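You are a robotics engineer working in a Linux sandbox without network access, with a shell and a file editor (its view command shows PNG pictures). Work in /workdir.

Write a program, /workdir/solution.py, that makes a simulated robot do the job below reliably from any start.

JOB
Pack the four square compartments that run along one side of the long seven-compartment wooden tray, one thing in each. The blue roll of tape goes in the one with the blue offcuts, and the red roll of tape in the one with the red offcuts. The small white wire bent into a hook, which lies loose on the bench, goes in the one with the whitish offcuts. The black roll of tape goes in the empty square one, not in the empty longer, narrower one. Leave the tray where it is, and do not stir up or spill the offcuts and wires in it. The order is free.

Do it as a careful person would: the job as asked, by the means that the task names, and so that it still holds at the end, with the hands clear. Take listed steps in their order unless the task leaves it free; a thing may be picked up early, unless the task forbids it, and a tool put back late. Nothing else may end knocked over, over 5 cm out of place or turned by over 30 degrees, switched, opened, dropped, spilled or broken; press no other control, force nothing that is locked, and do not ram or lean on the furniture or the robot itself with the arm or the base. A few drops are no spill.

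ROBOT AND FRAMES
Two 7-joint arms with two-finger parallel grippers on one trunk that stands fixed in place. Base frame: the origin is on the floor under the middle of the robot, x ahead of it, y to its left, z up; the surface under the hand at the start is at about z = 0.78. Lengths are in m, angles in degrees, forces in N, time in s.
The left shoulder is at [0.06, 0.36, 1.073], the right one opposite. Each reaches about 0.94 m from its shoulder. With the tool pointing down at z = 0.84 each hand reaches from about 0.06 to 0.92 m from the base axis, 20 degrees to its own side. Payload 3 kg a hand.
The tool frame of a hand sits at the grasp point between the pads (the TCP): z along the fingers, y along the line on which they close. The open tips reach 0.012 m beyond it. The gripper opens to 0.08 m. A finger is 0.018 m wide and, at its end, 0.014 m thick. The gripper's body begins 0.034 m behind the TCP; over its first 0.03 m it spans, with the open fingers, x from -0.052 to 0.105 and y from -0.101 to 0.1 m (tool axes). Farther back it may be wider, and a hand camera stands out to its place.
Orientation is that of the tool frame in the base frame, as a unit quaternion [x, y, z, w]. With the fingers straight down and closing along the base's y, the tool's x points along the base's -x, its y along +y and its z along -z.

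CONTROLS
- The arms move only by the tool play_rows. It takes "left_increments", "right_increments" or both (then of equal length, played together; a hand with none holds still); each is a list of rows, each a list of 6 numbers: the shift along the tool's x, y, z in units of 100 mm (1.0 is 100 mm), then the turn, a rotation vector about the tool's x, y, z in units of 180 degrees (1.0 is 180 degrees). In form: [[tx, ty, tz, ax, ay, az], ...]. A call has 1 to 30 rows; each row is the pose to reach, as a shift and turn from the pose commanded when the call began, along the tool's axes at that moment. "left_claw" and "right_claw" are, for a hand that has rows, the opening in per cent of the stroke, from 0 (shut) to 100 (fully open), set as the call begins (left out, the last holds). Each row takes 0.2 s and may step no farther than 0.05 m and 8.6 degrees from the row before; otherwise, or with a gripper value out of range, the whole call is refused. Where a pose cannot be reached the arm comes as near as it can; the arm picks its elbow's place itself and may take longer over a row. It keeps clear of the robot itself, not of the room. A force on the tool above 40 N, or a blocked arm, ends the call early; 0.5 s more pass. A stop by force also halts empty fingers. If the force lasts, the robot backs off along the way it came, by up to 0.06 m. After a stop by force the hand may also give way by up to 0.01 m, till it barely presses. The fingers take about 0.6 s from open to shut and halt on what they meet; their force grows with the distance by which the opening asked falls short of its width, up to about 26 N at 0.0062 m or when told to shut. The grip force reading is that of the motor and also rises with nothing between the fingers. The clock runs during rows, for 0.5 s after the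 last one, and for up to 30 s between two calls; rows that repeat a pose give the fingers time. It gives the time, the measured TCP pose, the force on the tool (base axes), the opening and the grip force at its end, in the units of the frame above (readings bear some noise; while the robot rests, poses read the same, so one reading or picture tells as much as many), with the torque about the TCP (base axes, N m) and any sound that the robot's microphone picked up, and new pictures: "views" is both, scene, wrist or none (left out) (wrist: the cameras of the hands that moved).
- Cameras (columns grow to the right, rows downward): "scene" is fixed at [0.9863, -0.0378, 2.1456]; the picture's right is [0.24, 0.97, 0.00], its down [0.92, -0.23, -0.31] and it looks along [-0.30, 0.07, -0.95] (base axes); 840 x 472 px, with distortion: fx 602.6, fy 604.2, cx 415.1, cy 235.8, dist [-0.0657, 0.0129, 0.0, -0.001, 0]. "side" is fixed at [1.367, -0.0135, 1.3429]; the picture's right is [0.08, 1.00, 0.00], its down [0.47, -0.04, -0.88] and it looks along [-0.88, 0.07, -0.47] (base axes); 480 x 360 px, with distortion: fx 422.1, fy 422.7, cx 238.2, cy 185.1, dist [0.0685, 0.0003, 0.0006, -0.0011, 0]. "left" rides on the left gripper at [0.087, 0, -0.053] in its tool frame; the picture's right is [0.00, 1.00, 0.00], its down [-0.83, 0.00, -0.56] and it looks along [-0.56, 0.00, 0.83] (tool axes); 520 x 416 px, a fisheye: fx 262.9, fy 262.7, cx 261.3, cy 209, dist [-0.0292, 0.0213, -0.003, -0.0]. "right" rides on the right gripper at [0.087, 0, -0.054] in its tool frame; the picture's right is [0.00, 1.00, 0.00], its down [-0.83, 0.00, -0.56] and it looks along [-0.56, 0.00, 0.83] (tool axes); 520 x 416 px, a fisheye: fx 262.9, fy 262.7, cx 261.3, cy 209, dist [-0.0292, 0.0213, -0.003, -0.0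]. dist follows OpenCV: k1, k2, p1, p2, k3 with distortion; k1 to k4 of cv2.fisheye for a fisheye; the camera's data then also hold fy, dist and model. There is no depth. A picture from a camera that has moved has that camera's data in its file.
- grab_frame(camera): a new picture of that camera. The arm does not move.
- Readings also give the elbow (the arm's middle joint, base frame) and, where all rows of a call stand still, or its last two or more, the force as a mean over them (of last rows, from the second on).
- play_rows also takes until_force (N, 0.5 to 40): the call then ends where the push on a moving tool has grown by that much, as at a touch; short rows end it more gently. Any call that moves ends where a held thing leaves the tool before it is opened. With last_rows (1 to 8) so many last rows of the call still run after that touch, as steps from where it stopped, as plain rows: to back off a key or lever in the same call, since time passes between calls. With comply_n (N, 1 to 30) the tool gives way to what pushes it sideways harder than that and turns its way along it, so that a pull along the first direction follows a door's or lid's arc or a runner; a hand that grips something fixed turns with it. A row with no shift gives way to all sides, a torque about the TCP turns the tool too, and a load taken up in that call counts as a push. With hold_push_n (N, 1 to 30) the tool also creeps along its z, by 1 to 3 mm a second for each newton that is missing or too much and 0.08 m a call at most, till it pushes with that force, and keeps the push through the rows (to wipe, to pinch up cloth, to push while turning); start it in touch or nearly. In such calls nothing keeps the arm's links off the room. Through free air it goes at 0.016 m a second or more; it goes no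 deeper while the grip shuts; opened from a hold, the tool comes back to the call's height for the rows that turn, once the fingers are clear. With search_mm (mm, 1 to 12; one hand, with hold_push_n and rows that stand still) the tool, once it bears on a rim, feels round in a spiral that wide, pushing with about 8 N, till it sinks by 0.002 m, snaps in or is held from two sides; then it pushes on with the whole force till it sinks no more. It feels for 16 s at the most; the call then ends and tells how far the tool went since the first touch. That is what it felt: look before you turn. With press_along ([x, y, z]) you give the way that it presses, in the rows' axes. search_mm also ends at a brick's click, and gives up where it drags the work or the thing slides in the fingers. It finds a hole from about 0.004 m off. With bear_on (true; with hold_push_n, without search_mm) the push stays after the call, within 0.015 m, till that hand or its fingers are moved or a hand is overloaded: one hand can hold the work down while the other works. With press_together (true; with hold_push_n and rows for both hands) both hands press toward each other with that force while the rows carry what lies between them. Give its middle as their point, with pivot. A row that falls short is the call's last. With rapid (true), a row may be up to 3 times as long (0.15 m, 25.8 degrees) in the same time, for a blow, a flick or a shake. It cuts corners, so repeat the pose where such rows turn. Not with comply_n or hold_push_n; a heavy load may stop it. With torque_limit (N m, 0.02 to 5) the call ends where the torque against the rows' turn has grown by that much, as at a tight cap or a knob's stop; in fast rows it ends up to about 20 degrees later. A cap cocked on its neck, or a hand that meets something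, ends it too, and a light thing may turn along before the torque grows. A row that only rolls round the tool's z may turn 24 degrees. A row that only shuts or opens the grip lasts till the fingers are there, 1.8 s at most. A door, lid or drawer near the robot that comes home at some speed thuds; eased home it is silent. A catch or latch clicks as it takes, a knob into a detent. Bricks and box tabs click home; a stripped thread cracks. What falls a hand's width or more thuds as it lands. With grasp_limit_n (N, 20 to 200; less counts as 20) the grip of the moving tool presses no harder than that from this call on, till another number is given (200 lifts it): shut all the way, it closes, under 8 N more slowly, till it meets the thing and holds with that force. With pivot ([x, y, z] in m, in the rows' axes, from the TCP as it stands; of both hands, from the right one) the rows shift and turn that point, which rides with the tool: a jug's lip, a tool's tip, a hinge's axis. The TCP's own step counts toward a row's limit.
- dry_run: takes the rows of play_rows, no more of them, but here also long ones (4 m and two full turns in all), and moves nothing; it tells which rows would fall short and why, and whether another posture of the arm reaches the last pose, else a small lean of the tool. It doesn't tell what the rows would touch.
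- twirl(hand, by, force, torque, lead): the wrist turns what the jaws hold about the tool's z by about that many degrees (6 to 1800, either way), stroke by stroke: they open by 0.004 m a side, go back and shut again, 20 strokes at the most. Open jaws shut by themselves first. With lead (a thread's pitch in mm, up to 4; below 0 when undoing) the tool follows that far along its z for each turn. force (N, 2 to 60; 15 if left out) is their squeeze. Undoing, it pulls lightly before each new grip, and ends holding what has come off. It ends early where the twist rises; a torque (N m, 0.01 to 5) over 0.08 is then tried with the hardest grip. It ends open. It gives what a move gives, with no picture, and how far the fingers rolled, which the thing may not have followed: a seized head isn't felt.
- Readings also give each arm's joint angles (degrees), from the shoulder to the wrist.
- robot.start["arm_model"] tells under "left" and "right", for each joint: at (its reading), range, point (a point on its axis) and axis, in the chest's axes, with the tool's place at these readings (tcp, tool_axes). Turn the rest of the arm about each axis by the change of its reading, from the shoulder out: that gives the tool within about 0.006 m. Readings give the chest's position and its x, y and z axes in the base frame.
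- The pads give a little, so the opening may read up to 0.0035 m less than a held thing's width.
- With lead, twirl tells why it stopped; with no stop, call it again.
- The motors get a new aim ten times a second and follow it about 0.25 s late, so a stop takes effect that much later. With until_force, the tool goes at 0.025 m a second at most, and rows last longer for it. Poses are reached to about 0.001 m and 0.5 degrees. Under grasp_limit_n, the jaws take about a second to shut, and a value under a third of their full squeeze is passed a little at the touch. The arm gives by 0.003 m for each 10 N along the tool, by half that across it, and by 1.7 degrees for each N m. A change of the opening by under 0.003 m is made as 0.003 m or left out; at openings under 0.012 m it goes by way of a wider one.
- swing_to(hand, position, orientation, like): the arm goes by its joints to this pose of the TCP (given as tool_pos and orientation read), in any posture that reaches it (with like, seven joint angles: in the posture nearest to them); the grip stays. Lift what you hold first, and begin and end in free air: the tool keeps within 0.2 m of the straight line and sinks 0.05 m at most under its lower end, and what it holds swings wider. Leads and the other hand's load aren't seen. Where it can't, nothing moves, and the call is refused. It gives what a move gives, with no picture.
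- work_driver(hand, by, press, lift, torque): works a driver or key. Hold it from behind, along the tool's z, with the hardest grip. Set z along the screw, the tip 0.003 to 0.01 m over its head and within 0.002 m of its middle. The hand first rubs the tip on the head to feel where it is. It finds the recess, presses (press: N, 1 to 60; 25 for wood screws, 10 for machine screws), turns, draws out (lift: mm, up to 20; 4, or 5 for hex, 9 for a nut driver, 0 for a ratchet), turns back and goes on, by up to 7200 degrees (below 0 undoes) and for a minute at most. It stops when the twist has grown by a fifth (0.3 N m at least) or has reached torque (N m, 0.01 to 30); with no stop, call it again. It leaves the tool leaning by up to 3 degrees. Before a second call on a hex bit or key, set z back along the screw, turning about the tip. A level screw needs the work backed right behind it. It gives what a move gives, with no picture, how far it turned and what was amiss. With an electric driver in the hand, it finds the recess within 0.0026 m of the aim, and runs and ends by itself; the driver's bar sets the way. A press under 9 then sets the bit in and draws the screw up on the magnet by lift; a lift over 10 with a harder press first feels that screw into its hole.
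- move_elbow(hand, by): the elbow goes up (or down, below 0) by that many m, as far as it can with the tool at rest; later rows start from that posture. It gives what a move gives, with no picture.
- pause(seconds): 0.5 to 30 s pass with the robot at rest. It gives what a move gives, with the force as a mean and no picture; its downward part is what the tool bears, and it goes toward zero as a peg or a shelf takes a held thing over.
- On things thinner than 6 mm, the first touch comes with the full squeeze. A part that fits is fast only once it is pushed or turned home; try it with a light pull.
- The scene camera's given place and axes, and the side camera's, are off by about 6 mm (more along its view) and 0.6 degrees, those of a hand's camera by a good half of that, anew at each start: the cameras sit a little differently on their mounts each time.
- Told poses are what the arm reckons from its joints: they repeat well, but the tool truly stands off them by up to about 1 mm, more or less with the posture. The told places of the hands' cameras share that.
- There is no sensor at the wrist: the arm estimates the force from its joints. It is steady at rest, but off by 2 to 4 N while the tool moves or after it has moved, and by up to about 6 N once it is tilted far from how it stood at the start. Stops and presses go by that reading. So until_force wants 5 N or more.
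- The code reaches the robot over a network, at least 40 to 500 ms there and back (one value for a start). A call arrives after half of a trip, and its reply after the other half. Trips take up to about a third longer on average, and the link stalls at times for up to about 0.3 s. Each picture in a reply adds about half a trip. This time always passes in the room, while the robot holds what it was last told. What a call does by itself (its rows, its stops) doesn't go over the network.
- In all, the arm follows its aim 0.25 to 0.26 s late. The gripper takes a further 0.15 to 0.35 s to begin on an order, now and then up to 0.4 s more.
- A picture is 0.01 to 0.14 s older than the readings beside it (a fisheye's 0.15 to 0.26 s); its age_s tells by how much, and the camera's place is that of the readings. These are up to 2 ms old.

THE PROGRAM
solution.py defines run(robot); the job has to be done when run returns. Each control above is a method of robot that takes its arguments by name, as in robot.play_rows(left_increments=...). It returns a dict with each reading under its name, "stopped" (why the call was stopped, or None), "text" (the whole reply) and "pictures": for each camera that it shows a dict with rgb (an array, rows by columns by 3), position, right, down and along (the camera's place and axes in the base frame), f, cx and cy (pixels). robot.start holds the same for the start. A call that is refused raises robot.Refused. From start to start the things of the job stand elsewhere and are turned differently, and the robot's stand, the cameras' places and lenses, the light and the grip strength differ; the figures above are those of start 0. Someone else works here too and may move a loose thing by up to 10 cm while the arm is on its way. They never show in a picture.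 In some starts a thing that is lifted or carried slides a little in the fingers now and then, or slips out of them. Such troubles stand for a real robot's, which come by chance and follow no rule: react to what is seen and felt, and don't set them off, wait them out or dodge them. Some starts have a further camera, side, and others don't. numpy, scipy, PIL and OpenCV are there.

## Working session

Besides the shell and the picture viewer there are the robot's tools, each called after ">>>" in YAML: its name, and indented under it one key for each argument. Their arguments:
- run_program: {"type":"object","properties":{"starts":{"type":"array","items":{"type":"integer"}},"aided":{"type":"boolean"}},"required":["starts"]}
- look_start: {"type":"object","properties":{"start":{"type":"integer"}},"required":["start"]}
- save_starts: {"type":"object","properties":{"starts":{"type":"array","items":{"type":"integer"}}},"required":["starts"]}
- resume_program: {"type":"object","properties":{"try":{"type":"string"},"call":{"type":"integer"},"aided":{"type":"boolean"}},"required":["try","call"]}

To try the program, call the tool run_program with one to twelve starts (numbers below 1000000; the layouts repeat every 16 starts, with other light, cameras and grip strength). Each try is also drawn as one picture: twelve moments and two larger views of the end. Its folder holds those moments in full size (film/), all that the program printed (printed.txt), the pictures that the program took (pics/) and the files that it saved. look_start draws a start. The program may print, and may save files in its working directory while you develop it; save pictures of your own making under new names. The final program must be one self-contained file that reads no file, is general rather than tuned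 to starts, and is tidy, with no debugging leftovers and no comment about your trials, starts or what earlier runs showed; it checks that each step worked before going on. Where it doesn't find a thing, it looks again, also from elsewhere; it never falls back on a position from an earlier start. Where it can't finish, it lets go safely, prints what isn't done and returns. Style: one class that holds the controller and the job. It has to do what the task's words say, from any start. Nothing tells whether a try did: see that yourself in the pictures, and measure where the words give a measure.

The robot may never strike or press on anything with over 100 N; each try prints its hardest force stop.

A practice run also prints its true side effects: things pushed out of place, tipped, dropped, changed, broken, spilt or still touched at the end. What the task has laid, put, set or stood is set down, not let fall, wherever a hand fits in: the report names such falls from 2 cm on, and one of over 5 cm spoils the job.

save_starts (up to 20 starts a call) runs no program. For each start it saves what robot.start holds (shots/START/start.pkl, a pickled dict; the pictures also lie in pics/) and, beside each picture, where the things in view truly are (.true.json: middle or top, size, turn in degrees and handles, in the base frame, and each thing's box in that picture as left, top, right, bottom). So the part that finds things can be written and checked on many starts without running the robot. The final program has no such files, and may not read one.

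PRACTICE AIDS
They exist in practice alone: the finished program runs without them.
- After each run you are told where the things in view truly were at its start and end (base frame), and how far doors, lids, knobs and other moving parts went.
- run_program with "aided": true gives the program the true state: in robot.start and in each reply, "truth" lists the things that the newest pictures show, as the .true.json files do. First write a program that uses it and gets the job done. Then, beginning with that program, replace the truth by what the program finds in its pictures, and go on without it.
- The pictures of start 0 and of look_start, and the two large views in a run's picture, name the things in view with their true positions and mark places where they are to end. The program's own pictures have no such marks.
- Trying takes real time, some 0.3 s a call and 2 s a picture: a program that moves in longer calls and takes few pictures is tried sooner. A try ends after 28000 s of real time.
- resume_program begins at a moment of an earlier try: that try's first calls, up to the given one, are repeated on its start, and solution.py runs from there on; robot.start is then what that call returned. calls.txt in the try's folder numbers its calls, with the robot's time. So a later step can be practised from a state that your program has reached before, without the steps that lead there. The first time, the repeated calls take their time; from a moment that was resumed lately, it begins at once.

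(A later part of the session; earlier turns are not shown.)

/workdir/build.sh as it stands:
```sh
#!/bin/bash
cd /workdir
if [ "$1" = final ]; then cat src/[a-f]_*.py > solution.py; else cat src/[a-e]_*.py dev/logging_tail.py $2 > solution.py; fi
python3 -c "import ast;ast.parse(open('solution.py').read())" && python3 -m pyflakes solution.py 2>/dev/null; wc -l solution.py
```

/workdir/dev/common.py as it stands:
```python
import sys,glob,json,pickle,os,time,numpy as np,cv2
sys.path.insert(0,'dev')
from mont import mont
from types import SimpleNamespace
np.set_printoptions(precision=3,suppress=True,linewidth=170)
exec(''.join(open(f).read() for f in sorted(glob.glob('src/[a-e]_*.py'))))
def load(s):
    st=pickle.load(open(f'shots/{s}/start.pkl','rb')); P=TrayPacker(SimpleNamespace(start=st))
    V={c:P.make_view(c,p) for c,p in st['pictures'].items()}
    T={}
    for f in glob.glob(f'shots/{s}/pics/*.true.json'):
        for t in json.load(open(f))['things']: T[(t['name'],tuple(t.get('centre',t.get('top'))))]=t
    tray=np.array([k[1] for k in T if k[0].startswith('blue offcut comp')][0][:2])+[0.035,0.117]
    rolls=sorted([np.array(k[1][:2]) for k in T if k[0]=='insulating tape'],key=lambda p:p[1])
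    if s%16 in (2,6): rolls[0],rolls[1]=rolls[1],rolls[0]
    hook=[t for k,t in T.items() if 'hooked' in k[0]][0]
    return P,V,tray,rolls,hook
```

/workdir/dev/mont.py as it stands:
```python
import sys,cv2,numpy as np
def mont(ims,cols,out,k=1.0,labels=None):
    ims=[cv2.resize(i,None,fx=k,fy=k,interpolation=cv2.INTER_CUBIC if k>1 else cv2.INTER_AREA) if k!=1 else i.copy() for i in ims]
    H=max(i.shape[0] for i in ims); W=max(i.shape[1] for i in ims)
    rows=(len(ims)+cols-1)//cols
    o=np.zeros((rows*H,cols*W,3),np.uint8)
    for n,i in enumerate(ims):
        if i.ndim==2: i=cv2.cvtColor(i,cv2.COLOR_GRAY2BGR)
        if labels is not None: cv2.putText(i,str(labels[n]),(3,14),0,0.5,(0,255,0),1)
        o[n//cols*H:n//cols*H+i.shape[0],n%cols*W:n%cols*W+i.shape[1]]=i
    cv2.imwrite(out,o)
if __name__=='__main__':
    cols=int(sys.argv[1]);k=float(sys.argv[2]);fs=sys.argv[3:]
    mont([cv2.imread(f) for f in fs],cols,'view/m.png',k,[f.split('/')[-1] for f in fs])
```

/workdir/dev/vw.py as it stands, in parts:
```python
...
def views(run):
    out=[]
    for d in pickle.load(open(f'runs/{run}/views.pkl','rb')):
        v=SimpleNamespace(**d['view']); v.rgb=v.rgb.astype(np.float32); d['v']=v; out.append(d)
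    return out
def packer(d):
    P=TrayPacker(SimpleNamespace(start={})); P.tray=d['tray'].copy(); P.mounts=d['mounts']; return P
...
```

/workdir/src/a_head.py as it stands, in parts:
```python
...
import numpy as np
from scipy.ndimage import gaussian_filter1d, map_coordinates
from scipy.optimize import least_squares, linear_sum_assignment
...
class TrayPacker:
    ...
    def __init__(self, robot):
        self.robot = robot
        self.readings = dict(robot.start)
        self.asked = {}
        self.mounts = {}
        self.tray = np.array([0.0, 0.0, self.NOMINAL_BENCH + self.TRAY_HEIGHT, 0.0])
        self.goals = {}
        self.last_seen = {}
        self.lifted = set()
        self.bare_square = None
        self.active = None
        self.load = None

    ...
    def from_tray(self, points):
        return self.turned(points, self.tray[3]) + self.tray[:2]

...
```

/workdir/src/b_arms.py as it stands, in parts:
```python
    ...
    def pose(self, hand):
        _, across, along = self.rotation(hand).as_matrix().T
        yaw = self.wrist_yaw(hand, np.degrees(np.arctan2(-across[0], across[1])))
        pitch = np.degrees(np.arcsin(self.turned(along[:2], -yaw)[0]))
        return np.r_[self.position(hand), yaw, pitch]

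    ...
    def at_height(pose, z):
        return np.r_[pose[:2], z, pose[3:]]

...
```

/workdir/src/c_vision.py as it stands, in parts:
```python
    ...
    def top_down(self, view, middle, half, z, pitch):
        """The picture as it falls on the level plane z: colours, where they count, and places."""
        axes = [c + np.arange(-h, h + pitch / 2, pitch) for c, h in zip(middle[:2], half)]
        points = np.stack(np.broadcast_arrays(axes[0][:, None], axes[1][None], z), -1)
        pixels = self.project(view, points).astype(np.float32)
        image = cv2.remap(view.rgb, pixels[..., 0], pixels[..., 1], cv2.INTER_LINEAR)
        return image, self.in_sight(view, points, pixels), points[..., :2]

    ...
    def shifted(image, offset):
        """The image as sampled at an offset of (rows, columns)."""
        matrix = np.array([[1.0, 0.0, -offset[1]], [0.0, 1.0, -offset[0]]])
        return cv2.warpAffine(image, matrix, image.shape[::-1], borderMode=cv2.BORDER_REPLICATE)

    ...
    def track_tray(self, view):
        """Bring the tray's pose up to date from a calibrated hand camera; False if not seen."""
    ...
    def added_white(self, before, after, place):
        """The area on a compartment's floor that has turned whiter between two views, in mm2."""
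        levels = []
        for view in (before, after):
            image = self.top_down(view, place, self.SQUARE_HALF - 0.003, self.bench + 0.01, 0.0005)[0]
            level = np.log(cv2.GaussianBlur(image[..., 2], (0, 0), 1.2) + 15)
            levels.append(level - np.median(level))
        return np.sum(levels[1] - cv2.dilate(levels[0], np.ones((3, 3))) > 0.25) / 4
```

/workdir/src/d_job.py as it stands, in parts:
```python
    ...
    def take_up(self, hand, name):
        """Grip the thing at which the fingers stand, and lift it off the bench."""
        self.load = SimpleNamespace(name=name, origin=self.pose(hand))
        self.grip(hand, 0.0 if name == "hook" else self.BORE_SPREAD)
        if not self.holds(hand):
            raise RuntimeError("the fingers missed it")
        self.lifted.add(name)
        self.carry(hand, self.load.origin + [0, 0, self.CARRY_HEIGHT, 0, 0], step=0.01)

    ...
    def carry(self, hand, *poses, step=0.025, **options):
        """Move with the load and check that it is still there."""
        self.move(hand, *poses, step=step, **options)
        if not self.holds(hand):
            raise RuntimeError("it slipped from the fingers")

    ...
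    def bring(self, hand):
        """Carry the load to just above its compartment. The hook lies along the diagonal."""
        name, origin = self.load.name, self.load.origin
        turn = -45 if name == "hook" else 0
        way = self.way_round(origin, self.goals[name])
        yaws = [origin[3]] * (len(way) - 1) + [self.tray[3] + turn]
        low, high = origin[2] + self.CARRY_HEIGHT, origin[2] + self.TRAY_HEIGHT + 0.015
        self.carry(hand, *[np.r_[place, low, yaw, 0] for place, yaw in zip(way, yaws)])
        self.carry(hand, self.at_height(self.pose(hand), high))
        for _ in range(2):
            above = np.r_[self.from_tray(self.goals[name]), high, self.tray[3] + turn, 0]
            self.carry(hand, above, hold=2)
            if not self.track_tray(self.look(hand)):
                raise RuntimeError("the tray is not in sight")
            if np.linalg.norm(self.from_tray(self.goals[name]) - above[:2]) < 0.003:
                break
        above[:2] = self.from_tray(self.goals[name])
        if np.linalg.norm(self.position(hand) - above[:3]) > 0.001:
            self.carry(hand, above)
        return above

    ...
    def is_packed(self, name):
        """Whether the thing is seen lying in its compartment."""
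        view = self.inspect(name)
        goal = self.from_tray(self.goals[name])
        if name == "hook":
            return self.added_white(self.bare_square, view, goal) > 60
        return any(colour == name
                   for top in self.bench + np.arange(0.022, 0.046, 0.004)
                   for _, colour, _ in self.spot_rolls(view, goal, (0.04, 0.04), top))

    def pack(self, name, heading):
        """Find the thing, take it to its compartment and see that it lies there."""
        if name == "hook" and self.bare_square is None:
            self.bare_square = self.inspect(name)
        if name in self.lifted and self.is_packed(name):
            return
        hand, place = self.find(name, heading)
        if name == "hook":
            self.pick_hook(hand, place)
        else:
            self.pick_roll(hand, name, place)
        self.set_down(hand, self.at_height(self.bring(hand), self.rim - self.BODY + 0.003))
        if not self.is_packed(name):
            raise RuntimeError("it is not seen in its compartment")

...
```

>>> run_program:
  starts: [1,2,7,12]

```text
start 1: the program ran to its end; ended at 295 s after 165 calls; force stops 0; side effects: none; picture: runs/014_start1/film.png
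truly, at the start (base frame, m): insulating tape middle [0.655, 0.399, 0.789], turned 162.0 degrees; empty square compartment top [0.645, 0.165, 0.784], turned 0.0 degrees; hooked white wire middle [0.501, 0.255, 0.782], turned -8.0 degrees; white offcut compartment top [0.645, 0.085, 0.784], turned 0.0 degrees; insulating tape middle [0.492, -0.107, 0.789], turned 101.0 degrees; red offcut compartment top [0.645, 0.009, 0.784], turned 0.0 degrees; insulating tape middle [0.51, -0.328, 0.789], turned -149.0 degrees; blue offcut compartment top [0.645, -0.067, 0.784], turned 0.0 degrees; short blue wire middle [0.703, 0.08, 0.823], turned 69.0 degrees; short blue wire middle [0.708, 0.074, 0.829], turned 142.0 degrees; short blue wire middle [0.656, -0.062, 0.793], turned 74.0 degrees; short blue wire middle [0.713, 0.064, 0.831], turned 135.0 degrees; short blue wire middle [0.711, 0.058, 0.83], turned 120.0 degrees; short blue wire middle [0.719, 0.073, 0.828], turned 124.0 degrees; short red wire middle [0.724, 0.094, 0.821], turned 43.0 degrees; short red wire middle [0.724, 0.09, 0.821], turned 88.0 degrees
truly, at the end (base frame, m): insulating tape middle [0.644, 0.166, 0.793], turned 158.0 degrees; empty square compartment top [0.645, 0.165, 0.784], turned 0.0 degrees; hooked white wire middle [0.659, 0.079, 0.786], turned 37.0 degrees; white offcut compartment top [0.645, 0.085, 0.784], turned 0.0 degrees; insulating tape middle [0.646, 0.01, 0.805], turned -160.0 degrees; red offcut compartment top [0.645, 0.009, 0.784], turned 0.0 degrees; insulating tape middle [0.641, -0.069, 0.799], turned 179.0 degrees; blue offcut compartment top [0.645, -0.067, 0.784], turned 0.0 degrees
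truly, parts that move: pliers handle turns from 0 (shut) to 30 (open) degrees: 0 at the start, 0 to 0 on the way, 0 at the end
tray: the tray is not in sight
blue roll: it slipped from the fingers
red roll: it slipped from the fingers
red roll: it is not lying where it was just seen
black roll: it slipped from the fingers
white hook: it slipped from the fingers
All four are packed.

start 2: the program ran to its end; ended at 328 s after 189 calls; force stops 0; side effects: none; picture: runs/014_start2/film.png
truly, at the start (base frame, m): insulating tape middle [0.559, 0.405, 0.789], turned -161.0 degrees; empty square compartment top [0.695, 0.115, 0.784], turned 0.0 degrees; hooked white wire middle [0.622, 0.338, 0.782], turned -16.0 degrees; white offcut compartment top [0.695, 0.035, 0.784], turned 0.0 degrees; insulating tape middle [0.528, -0.3, 0.789], turned -41.0 degrees; red offcut compartment top [0.695, -0.041, 0.784], turned 0.0 degrees; insulating tape middle [0.525, -0.194, 0.789], turned 98.0 degrees; blue offcut compartment top [0.695, -0.117, 0.784], turned 0.0 degrees; white insulation offcut middle [0.685, 0.056, 0.789], turned 45.0 degrees; white insulation offcut middle [0.705, 0.055, 0.791], turned 94.0 degrees; blue insulation offcut middle [0.673, -0.118, 0.788], turned 144.0 degrees; blue insulation offcut middle [0.676, -0.123, 0.786], turned 36.0 degrees; white insulation offcut middle [0.708, 0.045, 0.792], turned 59.0 degrees; white insulation offcut middle [0.711, 0.049, 0.789], turned 82.0 degrees; blue insulation offcut middle [0.68, -0.113, 0.786], turned -6.0 degrees; white insulation offcut middle [0.699, 0.04, 0.789], turned 79.0 degrees
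truly, at the end (base frame, m): insulating tape middle [0.696, 0.115, 0.793], turned -154.0 degrees; empty square compartment top [0.695, 0.115, 0.784], turned 0.0 degrees; hooked white wire middle [0.695, 0.043, 0.792], turned -88.0 degrees; white offcut compartment top [0.695, 0.035, 0.784], turned 0.0 degrees; insulating tape middle [0.697, -0.04, 0.803], turned -29.0 degrees; red offcut compartment top [0.695, -0.041, 0.784], turned 0.0 degrees; insulating tape middle [0.694, -0.116, 0.8], turned -75.0 degrees; blue offcut compartment top [0.695, -0.117, 0.784], turned 0.0 degrees
truly, parts that move: pliers handle turns from 0 (shut) to 30 (open) degrees: 0 at the start, 0 to 0 on the way, 0 at the end; tester power switch turns from -7 (shut) to 7 (open) degrees: -7 at the start, -7 to -7 on the way, -7 at the end
tray: the tray is not in sight
blue roll: it slipped from the fingers
red roll: it is not lying where it was just seen
red roll: it slipped from the fingers
black roll: it slipped from the fingers
white hook: it slipped from the fingers
All four are packed.

start 7: the program ran to its end; ended at 302 s after 155 calls; force stops 0; side effects: none; picture: runs/014_start7/film.png
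truly, at the start (base frame, m): insulating tape middle [0.502, 0.309, 0.789], turned -178.0 degrees; empty square compartment top [0.695, 0.115, 0.784], turned 0.0 degrees; hooked white wire middle [0.517, 0.104, 0.782], turned -162.0 degrees; white offcut compartment top [0.695, 0.035, 0.784], turned 0.0 degrees; insulating tape middle [0.53, 0.03, 0.789], turned 118.0 degrees; red offcut compartment top [0.695, -0.041, 0.784], turned 0.0 degrees; insulating tape middle [0.573, -0.435, 0.789], turned 128.0 degrees; blue offcut compartment top [0.695, -0.117, 0.784], turned 0.0 degrees; blue insulation offcut middle [0.698, -0.145, 0.786], turned 17.0 degrees; blue insulation offcut middle [0.705, -0.149, 0.786], turned 15.0 degrees; short blue wire middle [0.706, -0.112, 0.793], turned 74.0 degrees; blue insulation offcut middle [0.698, -0.114, 0.79], turned 95.0 degrees; short red wire middle [0.795, -0.366, 0.782], turned -116.0 degrees; blue insulation offcut middle [0.689, -0.098, 0.788], turned 50.0 degrees; blue insulation offcut middle [0.707, -0.098, 0.79], turned 67.0 degrees; red insulation offcut middle [0.704, -0.057, 0.791], turned 96.0 degrees
truly, at the end (base frame, m): insulating tape middle [0.696, 0.115, 0.793], turned 175.0 degrees; empty square compartment top [0.695, 0.115, 0.784], turned 0.0 degrees; hooked white wire middle [0.55, 0.068, 0.782], turned -165.0 degrees; white offcut compartment top [0.695, 0.035, 0.784], turned 0.0 degrees; insulating tape middle [0.697, -0.039, 0.804], turned 129.0 degrees; red offcut compartment top [0.695, -0.041, 0.784], turned 0.0 degrees; insulating tape middle [0.69, -0.118, 0.801], turned 115.0 degrees; blue offcut compartment top [0.695, -0.117, 0.784], turned 0.0 degrees
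truly, parts that move: pliers handle turns from 0 (shut) to 30 (open) degrees: 0 at the start, 0 to 0 on the way, 0 at the end
tray: the tray is not in sight
blue roll: it slipped from the fingers
red roll: it slipped from the fingers
black roll: it slipped from the fingers
white hook: it slipped from the fingers
All four are packed.

start 12: the program ran to its end; ended at 304 s after 167 calls; force stops 0; side effects: none; picture: runs/014_start12/film.png
truly, at the start (base frame, m): insulating tape middle [0.518, 0.34, 0.789], turned 48.0 degrees; empty square compartment top [0.645, 0.115, 0.784], turned 0.0 degrees; hooked white wire middle [0.556, -0.029, 0.782], turned 40.0 degrees; white offcut compartment top [0.645, 0.036, 0.784], turned 0.0 degrees; insulating tape middle [0.474, -0.151, 0.789], turned -20.0 degrees; red offcut compartment top [0.645, -0.041, 0.784], turned 0.0 degrees; insulating tape middle [0.619, -0.294, 0.789], turned -168.0 degrees; blue offcut compartment top [0.645, -0.117, 0.784], turned 0.0 degrees; short blue wire middle [0.695, 0.033, 0.82], turned 99.0 degrees; short blue wire middle [0.703, 0.03, 0.823], turned 69.0 degrees; short blue wire middle [0.708, 0.024, 0.829], turned 142.0 degrees; white insulation offcut middle [0.649, 0.04, 0.789], turned 79.0 degrees; white insulation offcut middle [0.665, 0.046, 0.789], turned 73.0 degrees; short blue wire middle [0.713, 0.014, 0.831], turned 135.0 degrees; short red wire middle [0.724, 0.045, 0.821], turned 43.0 degrees; short blue wire middle [0.719, 0.023, 0.828], turned 124.0 degrees
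truly, at the end (base frame, m): insulating tape middle [0.644, 0.114, 0.793], turned -168.0 degrees; empty square compartment top [0.645, 0.115, 0.784], turned 0.0 degrees; hooked white wire middle [0.66, 0.032, 0.788], turned 31.0 degrees; white offcut compartment top [0.645, 0.036, 0.784], turned 0.0 degrees; insulating tape middle [0.647, -0.04, 0.805], turned -120.0 degrees; red offcut compartment top [0.645, -0.041, 0.784], turned 0.0 degrees; insulating tape middle [0.641, -0.118, 0.8], turned -172.0 degrees; blue offcut compartment top [0.645, -0.117, 0.784], turned 0.0 degrees; tall blue housing middle [0.765, 0.535, 0.812], turned -104.0 degrees
truly, parts that move: pliers handle turns from 0 (shut) to 30 (open) degrees: 0 at the start, 0 to 0 on the way, 0 at the end
tray: the tray is not in sight
blue roll: it slipped from the fingers
red roll: it slipped from the fingers
red roll: it is not lying where it was just seen
black roll: it slipped from the fingers
white hook: it slipped from the fingers
All four are packed.
```

```bash
cd /workdir && grep -n -A60 "pack hook" runs/014_start7/log.txt | cut -c1-190 | tail -60; grep -H "added white" runs/014_*/log.txt; cat dev/vw.py; python3 dev/vw.py 014_start7 2>&1 | tail -12
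```

```text
88:[ 259.4] === pack hook 0
89-[ 262.3]   fit fit_tray 37 [ 0.7304 -0.0001  0.842   0.0223] [0.98]
90-[ 266.8]   sight hook scene [(0.86, [0.511, 0.106, 210.0, 1.0])]
91-[ 272.5]   fit fit_tray 39 [ 0.7307 -0.0006  0.8424  0.0009] [0.82]
92-[ 272.5]   sight hook left [(0.93, [0.517, 0.102, 200.0, 1.0])]
93-[ 276.6]   sight hook left [(0.95, [0.517, 0.103, 200.0, 1.0])]
94-[ 276.6]   fit fit_hook 40 [  0.5173   0.1028 199.6213] [1.]
95-[ 280.8] feel/feel l [  0.5324   0.1079   0.7972 -52.3102  -0.1046] gap 0.014 F [-0.4, 0.4, 0.2] 
96-[ 283.4] feel/feel l [  0.5329   0.108    0.7923 -52.4639   0.2562] gap 0.014 F [0.5, 1.3, 0.5] stopped in row 9 (left hand): the force on the tool changed by as much as w
97-[ 285.0] take_up/grip l [  0.5329   0.108    0.7923 -52.4639   0.2562] gap 0.0029 F [0.5, 1.3, 0.6] 
98-[ 286.7] carry/move l [  0.5325   0.1081   0.8222 -52.4639   0.2562] gap 0.0029 F [0.3, 1.6, -0.5] 
99-[ 287.9] carry/move l [  0.5658   0.0716   0.8219 -48.3091   0.0108] gap 0.0029 F [0.2, 1.1, 0.5] 
100-[ 287.9] >>> slip hook [  0.5658   0.0716   0.8219 -48.3091   0.0108]
101-[ 293.0] carry/move l [  0.5985   0.0351   0.823  -45.1773  -0.1854] gap 0.0 F [-0.7, 0.8, 0.5] 
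102-[ 293.0] !!! FAILED white hook
103:[ 293.0] === pack hook 0
104-[ 296.3]   fit fit_tray 41 [0.7306 0.     0.8421 0.0422] [0.97]
105-[ 296.3]   added white 65.0
runs/014_start1/log.txt:[ 290.6]   added white 329.25
runs/014_start12/log.txt:[ 299.2]   added white 268.0
runs/014_start2/log.txt:[ 278.4]   added white 25.5
runs/014_start2/log.txt:[ 322.8]   added white 199.0
runs/014_start7/log.txt:[ 296.3]   added white 65.0
exec(open('dev/common.py').read())
def views(run):
    out=[]
    for d in pickle.load(open(f'runs/{run}/views.pkl','rb')):
        v=SimpleNamespace(**d['view']); v.rgb=v.rgb.astype(np.float32); d['v']=v; out.append(d)
    return out
def packer(d):
    P=TrayPacker(SimpleNamespace(start={})); P.tray=d['tray'].copy(); P.mounts=d['mounts']; return P
def bgr(v): return cv2.cvtColor(v.rgb.clip(0,255).astype(np.uint8),cv2.COLOR_RGB2BGR)
if __name__=='__main__' and len(sys.argv)>1 and 'vw.py' in sys.argv[0]:
    D=views(sys.argv[1]); idx=[int(a) for a in sys.argv[4:]]
    if not idx:
        for i,d in enumerate(D): print(i,d['t'],d['v'].camera,'/'.join(d['who'][-3:]))
    else: mont([bgr(D[i]['v']) for i in idx],int(sys.argv[2]),'view/m.png',float(sys.argv[3]),[f"{i} {D[i]['who'][-1]}" for i in idx])
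30 198.0 left pack/pack/pick_roll
31 217.8 left is_packed/inspect/look_from
32 220.7 left pack/find/look_from
33 223.4 left pack/pack/pick_roll
34 225.7 left pack/pack/pick_roll
35 243.2 left pack/pack/bring
36 259.4 left is_packed/inspect/look_from
37 262.3 left pack/inspect/look_from
38 266.8 scene find/candidates/survey
39 272.5 left pack/find/look_from
40 276.6 left pick_hook/measure_hook/look_from
41 296.3 left is_packed/inspect/look_from
```

```bash
cd /workdir && cat dev/common.py && cat > dev/t_white.py <<'EOF'
import sys
exec(open('dev/vw.py').read())
import glob, os
runs=sys.argv[1:] or [os.path.basename(r) for r in sorted(glob.glob('runs/01[124]_*'))]
tiles=[];labs=[]
for run in runs:
    D=views(run)
    b=[i for i,d in enumerate(D) if d['who'][-3:]==['pack','inspect','look_from']]
    if not b: continue
    b=b[0]
    for i in range(b+1,len(D)):
        if D[i]['who'][-3:]!=['is_packed','inspect','look_from']: continue
        P=packer(D[i]); P.track_tray(D[i]['v'])
        g=P.from_tray(P.SQUARES[2])
        a=P.added_white(D[b]['v'],D[i]['v'],g)
        print(run,b,i,a, np.round(D[b]['v'].position-D[i]['v'].position,4))
        for j in (b,i):
            im=P.top_down(D[j]['v'],g,P.SQUARE_HALF+0.005,P.bench+0.01,0.0004)[0]
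            tiles.append(cv2.cvtColor((im*1.8).clip(0,255).astype(np.uint8),cv2.COLOR_RGB2BGR)); labs.append(f'{run[4:]} {a:.0f}' if j==i else '')
mont(tiles,8,'view/m.png',1.0,labs)
EOF
python3 dev/t_white.py
```

```text
import sys,glob,json,pickle,os,time,numpy as np,cv2
sys.path.insert(0,'dev')
from mont import mont
from types import SimpleNamespace
np.set_printoptions(precision=3,suppress=True,linewidth=170)
exec(''.join(open(f).read() for f in sorted(glob.glob('src/[a-e]_*.py'))))
def load(s):
    st=pickle.load(open(f'shots/{s}/start.pkl','rb')); P=TrayPacker(SimpleNamespace(start=st))
    V={c:P.make_view(c,p) for c,p in st['pictures'].items()}
    T={}
    for f in glob.glob(f'shots/{s}/pics/*.true.json'):
        for t in json.load(open(f))['things']: T[(t['name'],tuple(t.get('centre',t.get('top'))))]=t
    tray=np.array([k[1] for k in T if k[0].startswith('blue offcut comp')][0][:2])+[0.035,0.117]
    rolls=sorted([np.array(k[1][:2]) for k in T if k[0]=='insulating tape'],key=lambda p:p[1])
    if s%16 in (2,6): rolls[0],rolls[1]=rolls[1],rolls[0]
    hook=[t for k,t in T.items() if 'hooked' in k[0]][0]
    return P,V,tray,rolls,hook
011_start67 25 30 171.5 [ 0.001 -0.     0.001]
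011_start67 25 31 567.5 [-0.004  0.15   0.002]
011_start67 25 36 544.0 [-0.003  0.15   0.001]
011_start70 25 30 220.0 [-0.002 -0.001 -0.001]
011_start70 25 31 632.75 [-0.001  0.152  0.   ]
011_start70 25 36 608.0 [-0.001  0.151 -0.   ]
011_start76 27 32 187.0 [-0.001  0.001 -0.001]
011_start78 25 29 203.75 [ 0.001  0.    -0.   ]
011_start78 25 30 770.75 [ 0.001 -0.079  0.001]
011_start78 25 35 788.0 [ 0.    -0.08   0.001]
011_start79 25 30 128.0 [0. 0. 0.]
011_start79 25 31 822.75 [ 0.   -0.08 -0.  ]
011_start79 25 36 811.25 [-0.001 -0.08  -0.   ]
011_start85 27 32 196.0 [ 0.001 -0.002  0.002]
012_start81 27 31 231.75 [-0.001 -0.001 -0.   ]
012_start82 30 34 172.75 [0.    0.001 0.001]
012_start84 27 31 174.5 [-0.001  0.001 -0.001]
012_start87 27 31 116.25 [ 0.001  0.    -0.   ]
012_start88 30 34 153.25 [ 0. -0. -0.]
012_start89 27 31 183.75 [ 0.    -0.002 -0.001]
012_start90 27 31 212.25 [ 0.    -0.001 -0.001]
012_start91 27 31 179.25 [0.    0.001 0.   ]
012_start93 27 31 148.75 [ 0. -0.  0.]
012_start96 30 34 219.25 [-0.001 -0.001 -0.   ]
014_start1 41 46 329.25 [ 0.002 -0.    -0.001]
014_start12 41 47 268.0 [-0.002 -0.002 -0.002]
014_start2 40 45 25.5 [ 0.    -0.     0.001]
014_start2 40 51 199.0 [ 0.    -0.001  0.001]
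014_start7 37 41 65.0 [ 0.001 -0.     0.   ]
```

View /workdir/view/m.png

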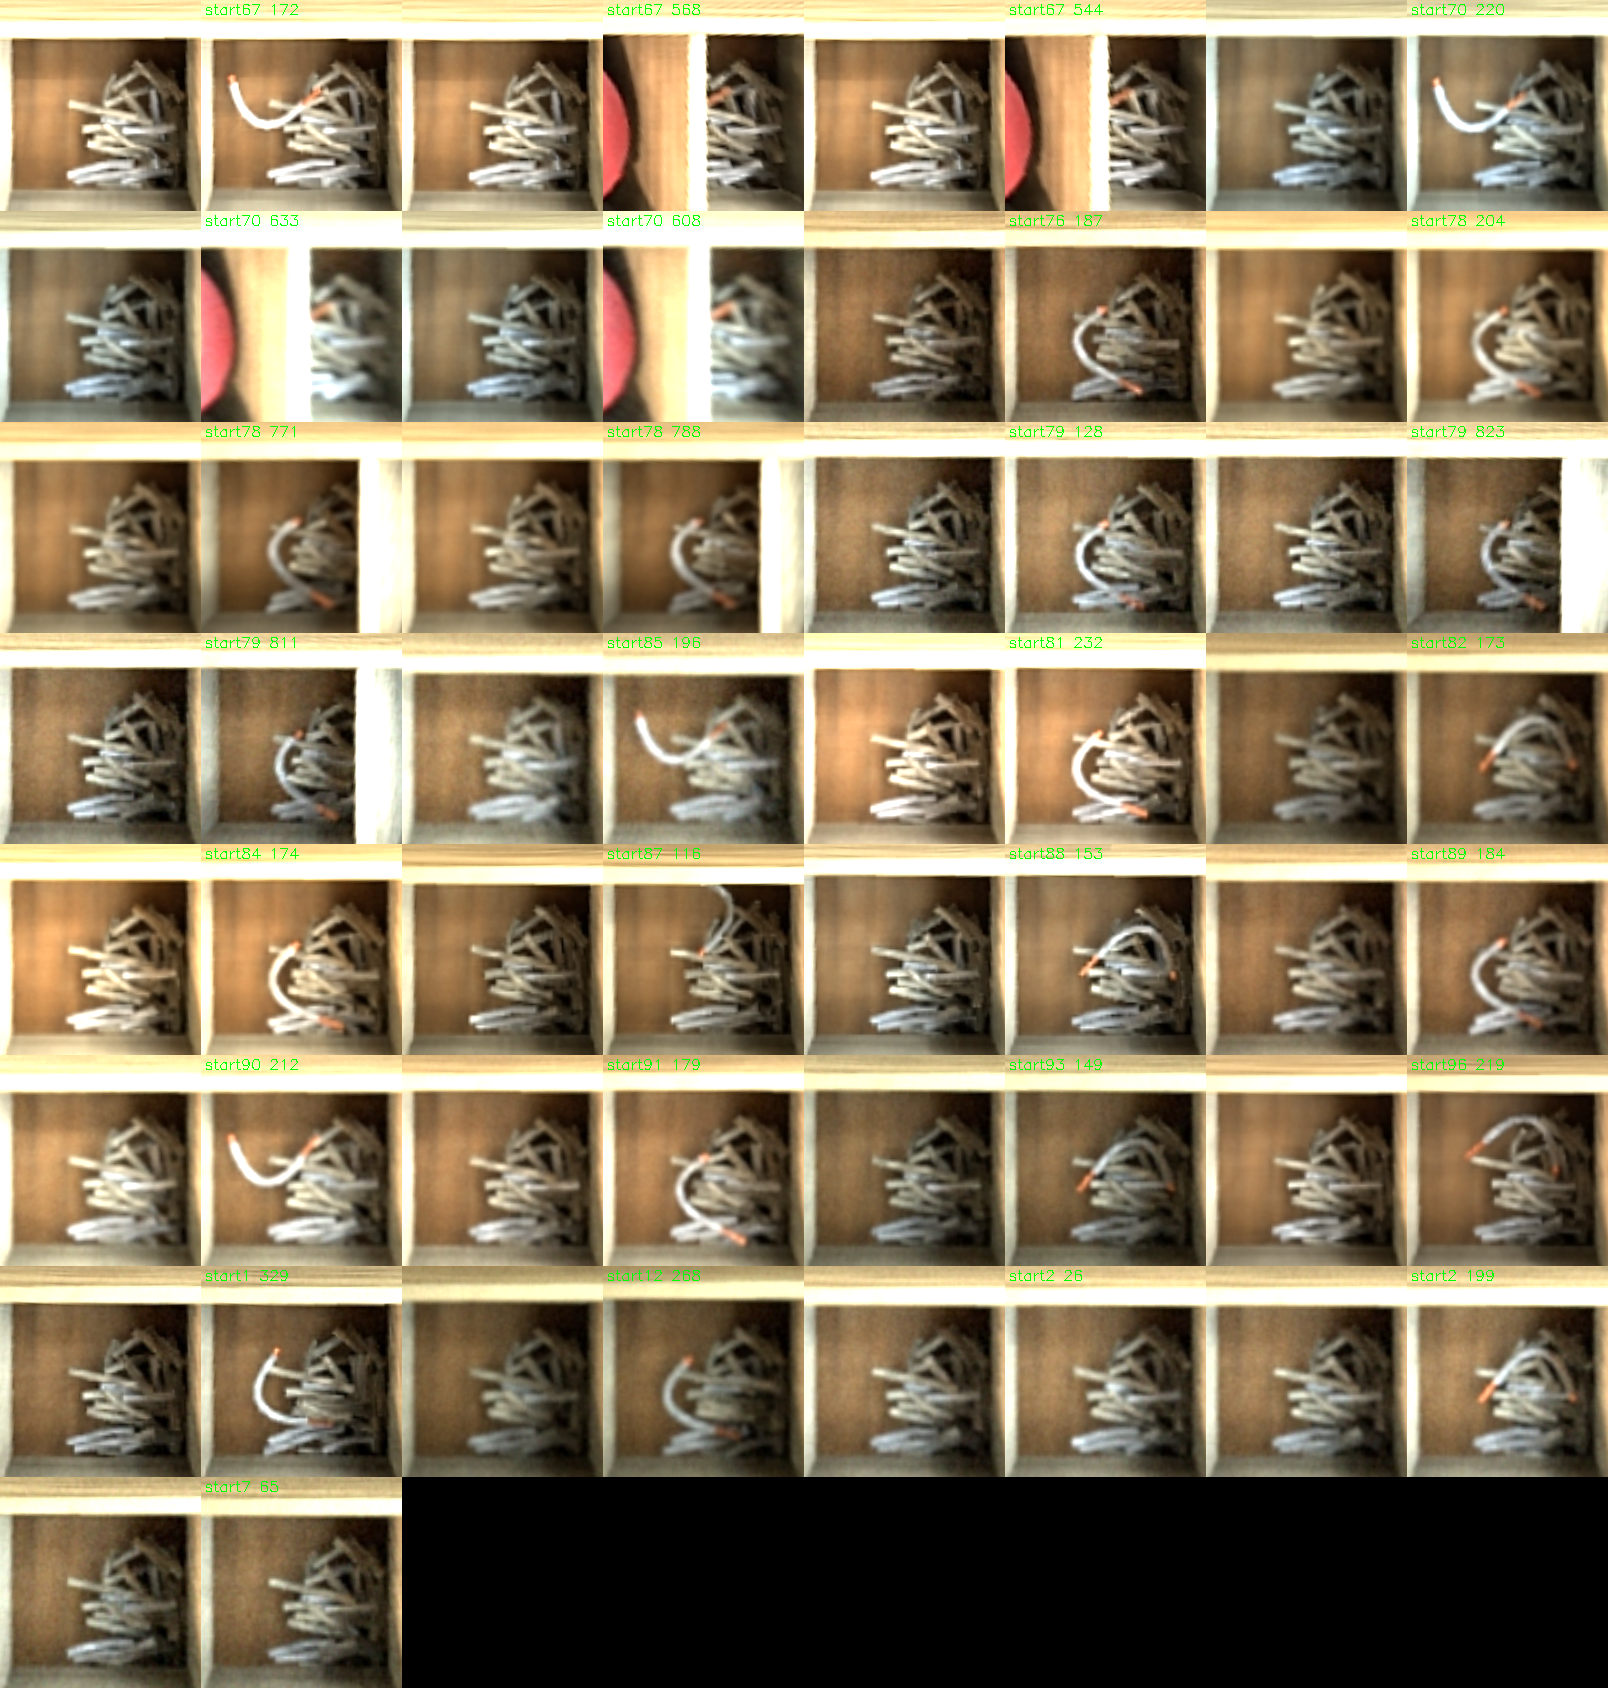

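```bash
cd /workdir && cat > dev/t_white2.py <<'EOF'
import sys
exec(open('dev/vw.py').read())
import glob, os
runs=[os.path.basename(r) for r in sorted(glob.glob('runs/01[12456]_*'))]
pairs=[]
for run in runs:
    if not os.path.exists(f'runs/{run}/views.pkl'): continue
    D=views(run)
    b=[i for i,d in enumerate(D) if d['who'][-3:]==['pack','inspect','look_from']]
    if not b: continue
    b=b[0]
    for i in range(b+1,len(D)):
        if D[i]['who'][-3:]!=['is_packed','inspect','look_from']: continue
        if np.linalg.norm(D[b]['v'].position-D[i]['v'].position)>0.02: continue
        P=packer(D[i]); P.track_tray(D[i]['v'])
        g=P.from_tray(P.SQUARES[2])
        pairs.append((run,i,P,D[b]['v'],D[i]['v'],g))
def lev(P,v,g,half,blur=1.2):
    im=P.top_down(v,g,half,P.bench+0.01,0.0005)[0]
    l=np.log(cv2.GaussianBlur(im[...,2],(0,0),blur)+15)
    return l-np.median(l)
tiles=[];labs=[]
for run,i,P,a,b,g in pairs:
    A,B=lev(P,a,g,P.SQUARE_HALF-0.003),lev(P,b,g,P.SQUARE_HALF-0.003)
    old=np.sum(B-cv2.dilate(A,np.ones((3,3)))>0.25)/4
    def measure(A,B):
        Ad=cv2.dilate(A,np.ones((3,3)))
        res=[(np.sum(B-P.shifted(Ad,np.array([r,c]))>0.25)/4,r,c) for r in range(-4,5) for c in range(-4,5)]
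        m,r,c=min(res)
        mask=(B-P.shifted(Ad,np.array([r,c]))>0.25)
        op=cv2.morphologyEx(mask.astype(np.uint8),cv2.MORPH_OPEN,np.ones((3,3)))
        return m,r,c,op.sum()/4,mask
    m,r,c,o,mask=measure(A,B); m2,_,_,o2,_=measure(B,A)
    print(run,i,'old',old,'aligned',m,(r,c),'opened',o,'| reversed',m2,o2)
    tiles.append(np.dstack([mask*255]*3).astype(np.uint8)); labs.append(run[9:])
mont(tiles,8,'view/m.png',1.3,labs)
EOF
python3 dev/t_white2.py
```

```text
011_start67 30 old 171.5 aligned 171.5 (0, 0) opened 165.25 | reversed 0.75 0.0
011_start70 30 old 220.0 aligned 209.0 (0, -2) opened 196.25 | reversed 22.5 12.75
011_start76 32 old 187.0 aligned 181.5 (-1, 0) opened 164.0 | reversed 73.25 55.25
011_start78 29 old 203.75 aligned 197.75 (0, -1) opened 191.0 | reversed 74.25 67.5
011_start79 30 old 128.0 aligned 126.75 (0, -1) opened 110.5 | reversed 59.5 50.25
011_start85 32 old 196.0 aligned 196.0 (0, 0) opened 190.0 | reversed 35.0 31.75
012_start81 31 old 231.75 aligned 205.25 (0, -2) opened 180.5 | reversed 41.75 38.25
012_start82 34 old 172.75 aligned 172.75 (0, 0) opened 166.0 | reversed 28.0 21.0
012_start84 31 old 174.5 aligned 167.25 (-1, -1) opened 148.0 | reversed 78.5 63.0
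012_start87 31 old 116.25 aligned 105.0 (-1, -1) opened 90.25 | reversed 47.5 38.75
012_start88 34 old 153.25 aligned 142.75 (1, -1) opened 132.0 | reversed 23.75 11.0
012_start89 31 old 183.75 aligned 183.5 (0, 1) opened 174.5 | reversed 138.5 128.25
012_start90 31 old 212.25 aligned 212.25 (0, 0) opened 206.5 | reversed 47.0 35.75
012_start91 31 old 179.25 aligned 167.0 (1, -1) opened 162.75 | reversed 39.0 34.25
012_start93 31 old 148.75 aligned 148.75 (0, 0) opened 138.0 | reversed 33.25 21.75
012_start96 34 old 219.25 aligned 210.75 (-1, 0) opened 198.5 | reversed 91.0 83.25
014_start1 46 old 329.25 aligned 324.75 (0, -1) opened 293.25 | reversed 127.0 107.25
014_start12 47 old 268.0 aligned 254.0 (2, -1) opened 233.0 | reversed 172.25 168.0
014_start2 45 old 25.5 aligned 15.75 (0, -2) opened 11.0 | reversed 4.25 0.0
014_start2 51 old 199.0 aligned 190.75 (1, -1) opened 176.5 | reversed 14.75 8.75
014_start7 41 old 65.0 aligned 50.5 (0, -2) opened 39.25 | reversed 20.0 14.25
```

View /workdir/view/m.png

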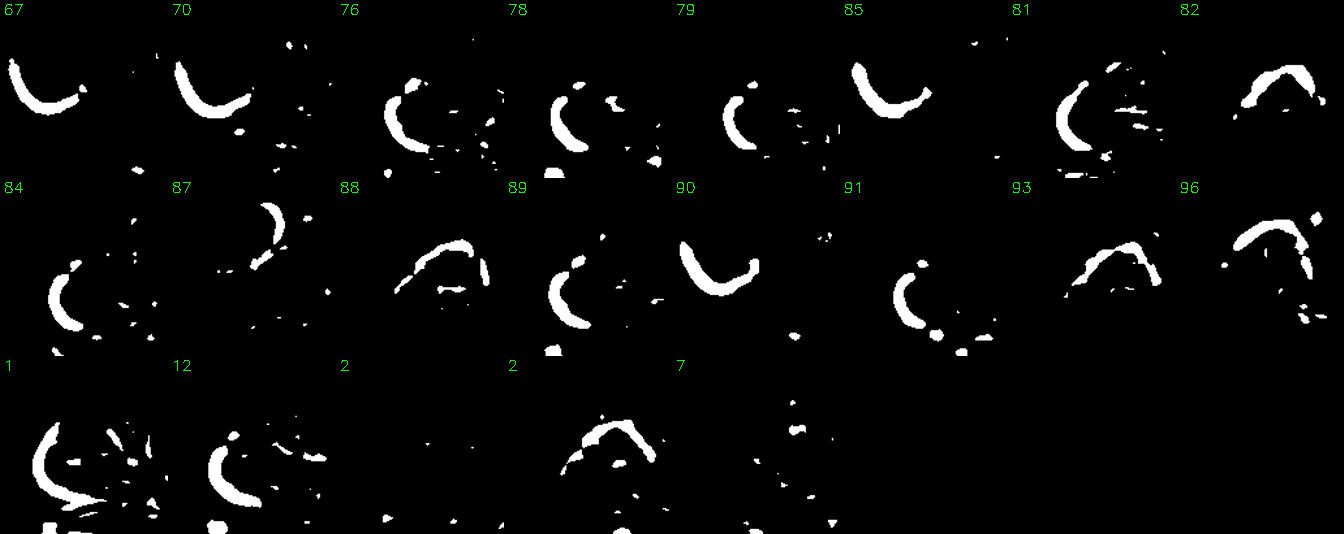

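```bash
cd /workdir && python3 - <<'EOF'
src=open('dev/t_white2.py').read().split('tiles=[]')[0]
exec(src)
from scipy.ndimage import label
for run,i,P,a,b,g in pairs:
    A,B=lev(P,a,g,P.SQUARE_HALF-0.003),lev(P,b,g,P.SQUARE_HALF-0.003)
    out=[]
    for k,thr in ((3,0.25),(5,0.25),(3,0.2),(5,0.2),(5,0.15)):
        m=B-cv2.dilate(A,np.ones((k,k)))>thr
        l,n=label(m); s=np.sort(np.bincount(l.ravel())[1:])[::-1]/4
        out.append(np.r_[s,0,0][:2].tolist())
    # copper
    cs=[]
    for v in (a,b):
        im=cv2.GaussianBlur(P.top_down(v,g,P.SQUARE_HALF-0.003,P.bench+0.01,0.0005)[0],(0,0),1.2)
        cs.append(np.log((im[...,0]+10)/(im[...,1]+10)))
    m=cs[1]-cv2.dilate(cs[0],np.ones((5,5)))>0.2
    print(run,i,out,'copper',m.sum()/4)
EOF
```

```text
011_start67 30 [[154.25, 9.0], [145.75, 3.0], [174.0, 10.5], [162.0, 5.0], [175.75, 6.0]] copper 10.75
011_start70 30 [[177.25, 11.5], [170.5, 1.75], [188.25, 21.0], [180.25, 7.5], [192.25, 23.75]] copper 17.0
011_start76 32 [[121.75, 23.25], [107.0, 18.0], [159.25, 14.25], [115.0, 21.25], [121.75, 28.0]] copper 21.5
011_start78 29 [[118.75, 24.5], [106.25, 18.25], [129.0, 30.75], [115.0, 20.0], [122.25, 27.0]] copper 31.5
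011_start79 30 [[100.25, 8.0], [88.75, 4.0], [107.75, 9.75], [93.5, 5.5], [99.5, 6.75]] copper 16.75
011_start85 32 [[191.25, 2.5], [176.5, 0.0], [207.75, 6.0], [193.75, 0.75], [209.75, 4.75]] copper 5.25
012_start81 31 [[133.5, 21.75], [108.75, 11.0], [142.5, 33.75], [124.75, 18.25], [132.75, 33.0]] copper 17.5
012_start82 34 [[161.75, 6.5], [137.0, 2.75], [190.75, 4.25], [160.25, 2.5], [177.25, 4.5]] copper 14.5
012_start84 31 [[128.0, 12.25], [101.75, 4.5], [139.0, 19.75], [120.5, 10.0], [129.0, 16.75]] copper 25.0
012_start87 31 [[59.0, 23.0], [49.75, 11.75], [65.75, 28.0], [56.25, 18.75], [88.5, 7.0]] copper 0.0
012_start88 34 [[81.75, 29.5], [56.5, 21.75], [89.75, 31.75], [74.5, 23.75], [83.5, 28.5]] copper 4.25
012_start89 31 [[129.25, 25.75], [116.5, 19.75], [138.25, 28.0], [122.5, 21.5], [132.75, 24.25]] copper 30.5
012_start90 31 [[198.75, 9.25], [187.0, 5.5], [211.5, 16.25], [200.5, 11.5], [215.25, 19.25]] copper 10.5
012_start91 31 [[110.25, 21.25], [93.25, 16.75], [149.5, 25.75], [100.75, 22.75], [140.0, 23.25]] copper 13.0
012_start93 31 [[141.25, 2.0], [59.0, 48.25], [156.5, 5.75], [126.0, 2.0], [144.25, 4.0]] copper 13.0
012_start96 34 [[164.75, 15.25], [123.5, 15.5], [178.25, 20.0], [156.5, 14.5], [173.75, 18.0]] copper 0.0
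014_start1 46 [[209.0, 24.75], [178.75, 18.0], [225.0, 30.75], [188.5, 22.75], [200.0, 26.75]] copper 4.5
014_start12 47 [[167.75, 32.75], [145.5, 21.75], [205.5, 64.5], [162.0, 27.25], [203.25, 32.25]] copper 25.75
014_start2 45 [[11.5, 6.5], [6.5, 3.5], [34.5, 8.25], [12.75, 5.75], [23.25, 7.25]] copper 0.0
014_start2 51 [[143.25, 16.0], [114.5, 10.75], [181.75, 19.75], [143.5, 14.5], [160.5, 18.25]] copper 4.5
014_start7 41 [[21.25, 11.25], [7.25, 3.25], [31.25, 20.25], [12.0, 12.0], [24.25, 16.25]] copper 0.0
```

```bash
cd /workdir && cp -r src src_012 && python3 - <<'EOF'
import glob
def sub(old,new,count=1):
    hits=[f for f in glob.glob('src/*.py') if old in open(f).read()]
    assert len(hits)==1,(old,hits)
    s=open(hits[0]).read(); assert s.count(old)==count,(old,s.count(old))
    open(hits[0],'w').write(s.replace(old,new))
sub('from scipy.ndimage import gaussian_filter1d, map_coordinates','from scipy.ndimage import gaussian_filter1d, label, map_coordinates')
sub('''        """The area on a compartment's floor that has turned whiter between two views, in mm2."""''',
    '''        """The largest patch of a compartment's floor that turned whiter between views, in mm2."""''')
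sub('''        return np.sum(levels[1] - cv2.dilate(levels[0], np.ones((3, 3))) > 0.25) / 4''',
    '''        patches, _ = label(levels[1] - cv2.dilate(levels[0], np.ones((5, 5))) > 0.2)
        return np.bincount(patches.ravel())[1:].max(initial=0) * (1000 * pitch) ** 2''')
sub('''        levels = []
        for view in (before, after):
            image = self.top_down(view, place, self.SQUARE_HALF - 0.003, self.bench + 0.01, 0.0005)[0]''',
    '''        pitch, levels = 0.0005, []
        for view in (before, after):
            image = self.top_down(view, place, self.SQUARE_HALF - 0.003, self.bench + 0.01, pitch)[0]''')
sub('view, goal) > 60','view, goal) > 30')
sub('self.lifted = set()','self.brought = set()')
sub('        self.lifted.add(name)\n','')
sub('''        self.carry(hand, self.at_height(self.pose(hand), high))
''','''        self.carry(hand, self.at_height(self.pose(hand), high))
        self.brought.add(name)
''')
sub('name in self.lifted and','name in self.brought and')
EOF
./build.sh final; awk 'length>100 {print FILENAME":"FNR": "length": "$0}' src/*.py; grep -n -B3 "def added_white" src/*.py; tail -n 3 src/c_vision.py | cat -A | cut -c1-60; head -n 2 src/d_job.py
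```

```text
885 solution.py
src/a_head.py:27: 102:     # The hand in its tool frame, as boxes: fingertips, finger roots, body, upper body, front, camera.
src/b_arms.py:121: 101:         return [self.at_height(end, max(end[2], self.rim + 0.06)) for end in (self.pose(hand), pose)]
src/c_vision.py:142: 103:         seen = [self.in_sight(view, points, self.project(view, points, mount)).sum() for view in views]
src/c_vision.py:159: 104:             upright, valid = (cv2.warpAffine(a, matrix, level.shape) for a in (level, np.float32(seen)))
src/c_vision.py:192: 106:         pose, (share,) = self.fit_strips([view], self.rim_model, guess, np.array([0.01, 0.01, 0.0002, 2]),
src/c_vision.py:261: 104:             bore, core, face = (self.shifted(level, ray * r) for r in (0.0125, self.CORE_RADIUS, 0.025))
src/c_vision.py:271: 101:         """The middle of a roll's top face, and the least share of its core that agrees in a view."""
src/c_vision.py:276: 111:         values, shares = self.fit_strips(views, model, np.r_[guess, 0, 0], np.array([0.01, 0.01, 0.005, 1, 1]),
src/c_vision.py:305: 110:                 for point, tangent, weight in zip([*line, *beyond], [*tangents, *tangents[[0, -1]]], weights):
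src/c_vision.py:312: 106:         return [(best[index], np.r_[places[index], poses[index]]) for index in self.peaks(best, 0.35, 20)]
src/c_vision.py:332: 101:             image = self.top_down(view, place, self.SQUARE_HALF - 0.003, self.bench + 0.01, pitch)[0]
src/d_job.py:23: 101:             found = [(score, top) for score, colour, top in rolls if colour == name and score > 0.55]
src/d_job.py:35: 104:         self.read_compartments(self.calibrate(self.nearest_hand(self.last_seen.get("blue", self.tray))))
src/d_job.py:39: 106:         views = [self.look_from(hand, self.mirrored(hand, pose) + np.r_[self.tray[:3], 0, 0], self.STROKE)
src/d_job.py:43: 108:             views, self.rim_model, np.r_[tray, np.zeros(6)], np.r_[0.02, 0.02, 0.003, 3, self.MOUNT_SPREAD],
src/d_job.py:65: 102:             view = self.look_from(hand, np.r_[place, self.bench + 0.17, self.SIDE[hand] * heading, 0])
src/d_job.py:87: 113:         grip = self.best_grip(hand, [np.r_[top[:2], top[2] + depth, yaw, 0] for yaw in yaws], self.pose(hand)[3])
src/d_job.py:98: 102:         self.move(hand, self.at_height(grip, top[2] + self.TIP + 0.005), step=0.015, tolerance=0.0005)
src/d_job.py:152: 104:             elif not looks or np.linalg.norm(grip[:2] - pose[:2]) > 0.003 or abs(grip[3] - pose[3]) > 8:
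src/d_job.py:158: 103:         self.move(hand, self.at_height(grip, self.rim - self.BODY + 0.008), step=0.02, tolerance=0.001)
src/d_job.py:207: 111:             self.feel(hand, self.at_height(lowest, min(lowest[2] + 0.018, self.position(hand)[2])), step=0.005)
src/d_job.py:287: 104:                 self.succeeds(self.NAMES[name], self.pack, name, heading) for heading in self.HEADINGS)]
src/d_job.py:290: 110:         print("Not done: " + ", ".join(self.NAMES[name] for name in left) if left else "All four are packed.")
src/c_vision.py-325-        return np.r_[values, pose[3]], share
src/c_vision.py-326-
src/c_vision.py-327-
src/c_vision.py:328:    def added_white(self, before, after, place):
            levels.append(level - np.median(level))$
        patches, _ = label(levels[1] - cv2.dilate(levels[0],
        return np.bincount(patches.ravel())[1:].max(initial=

    # ---------------------------------------------------------------- getting to know the bench
```

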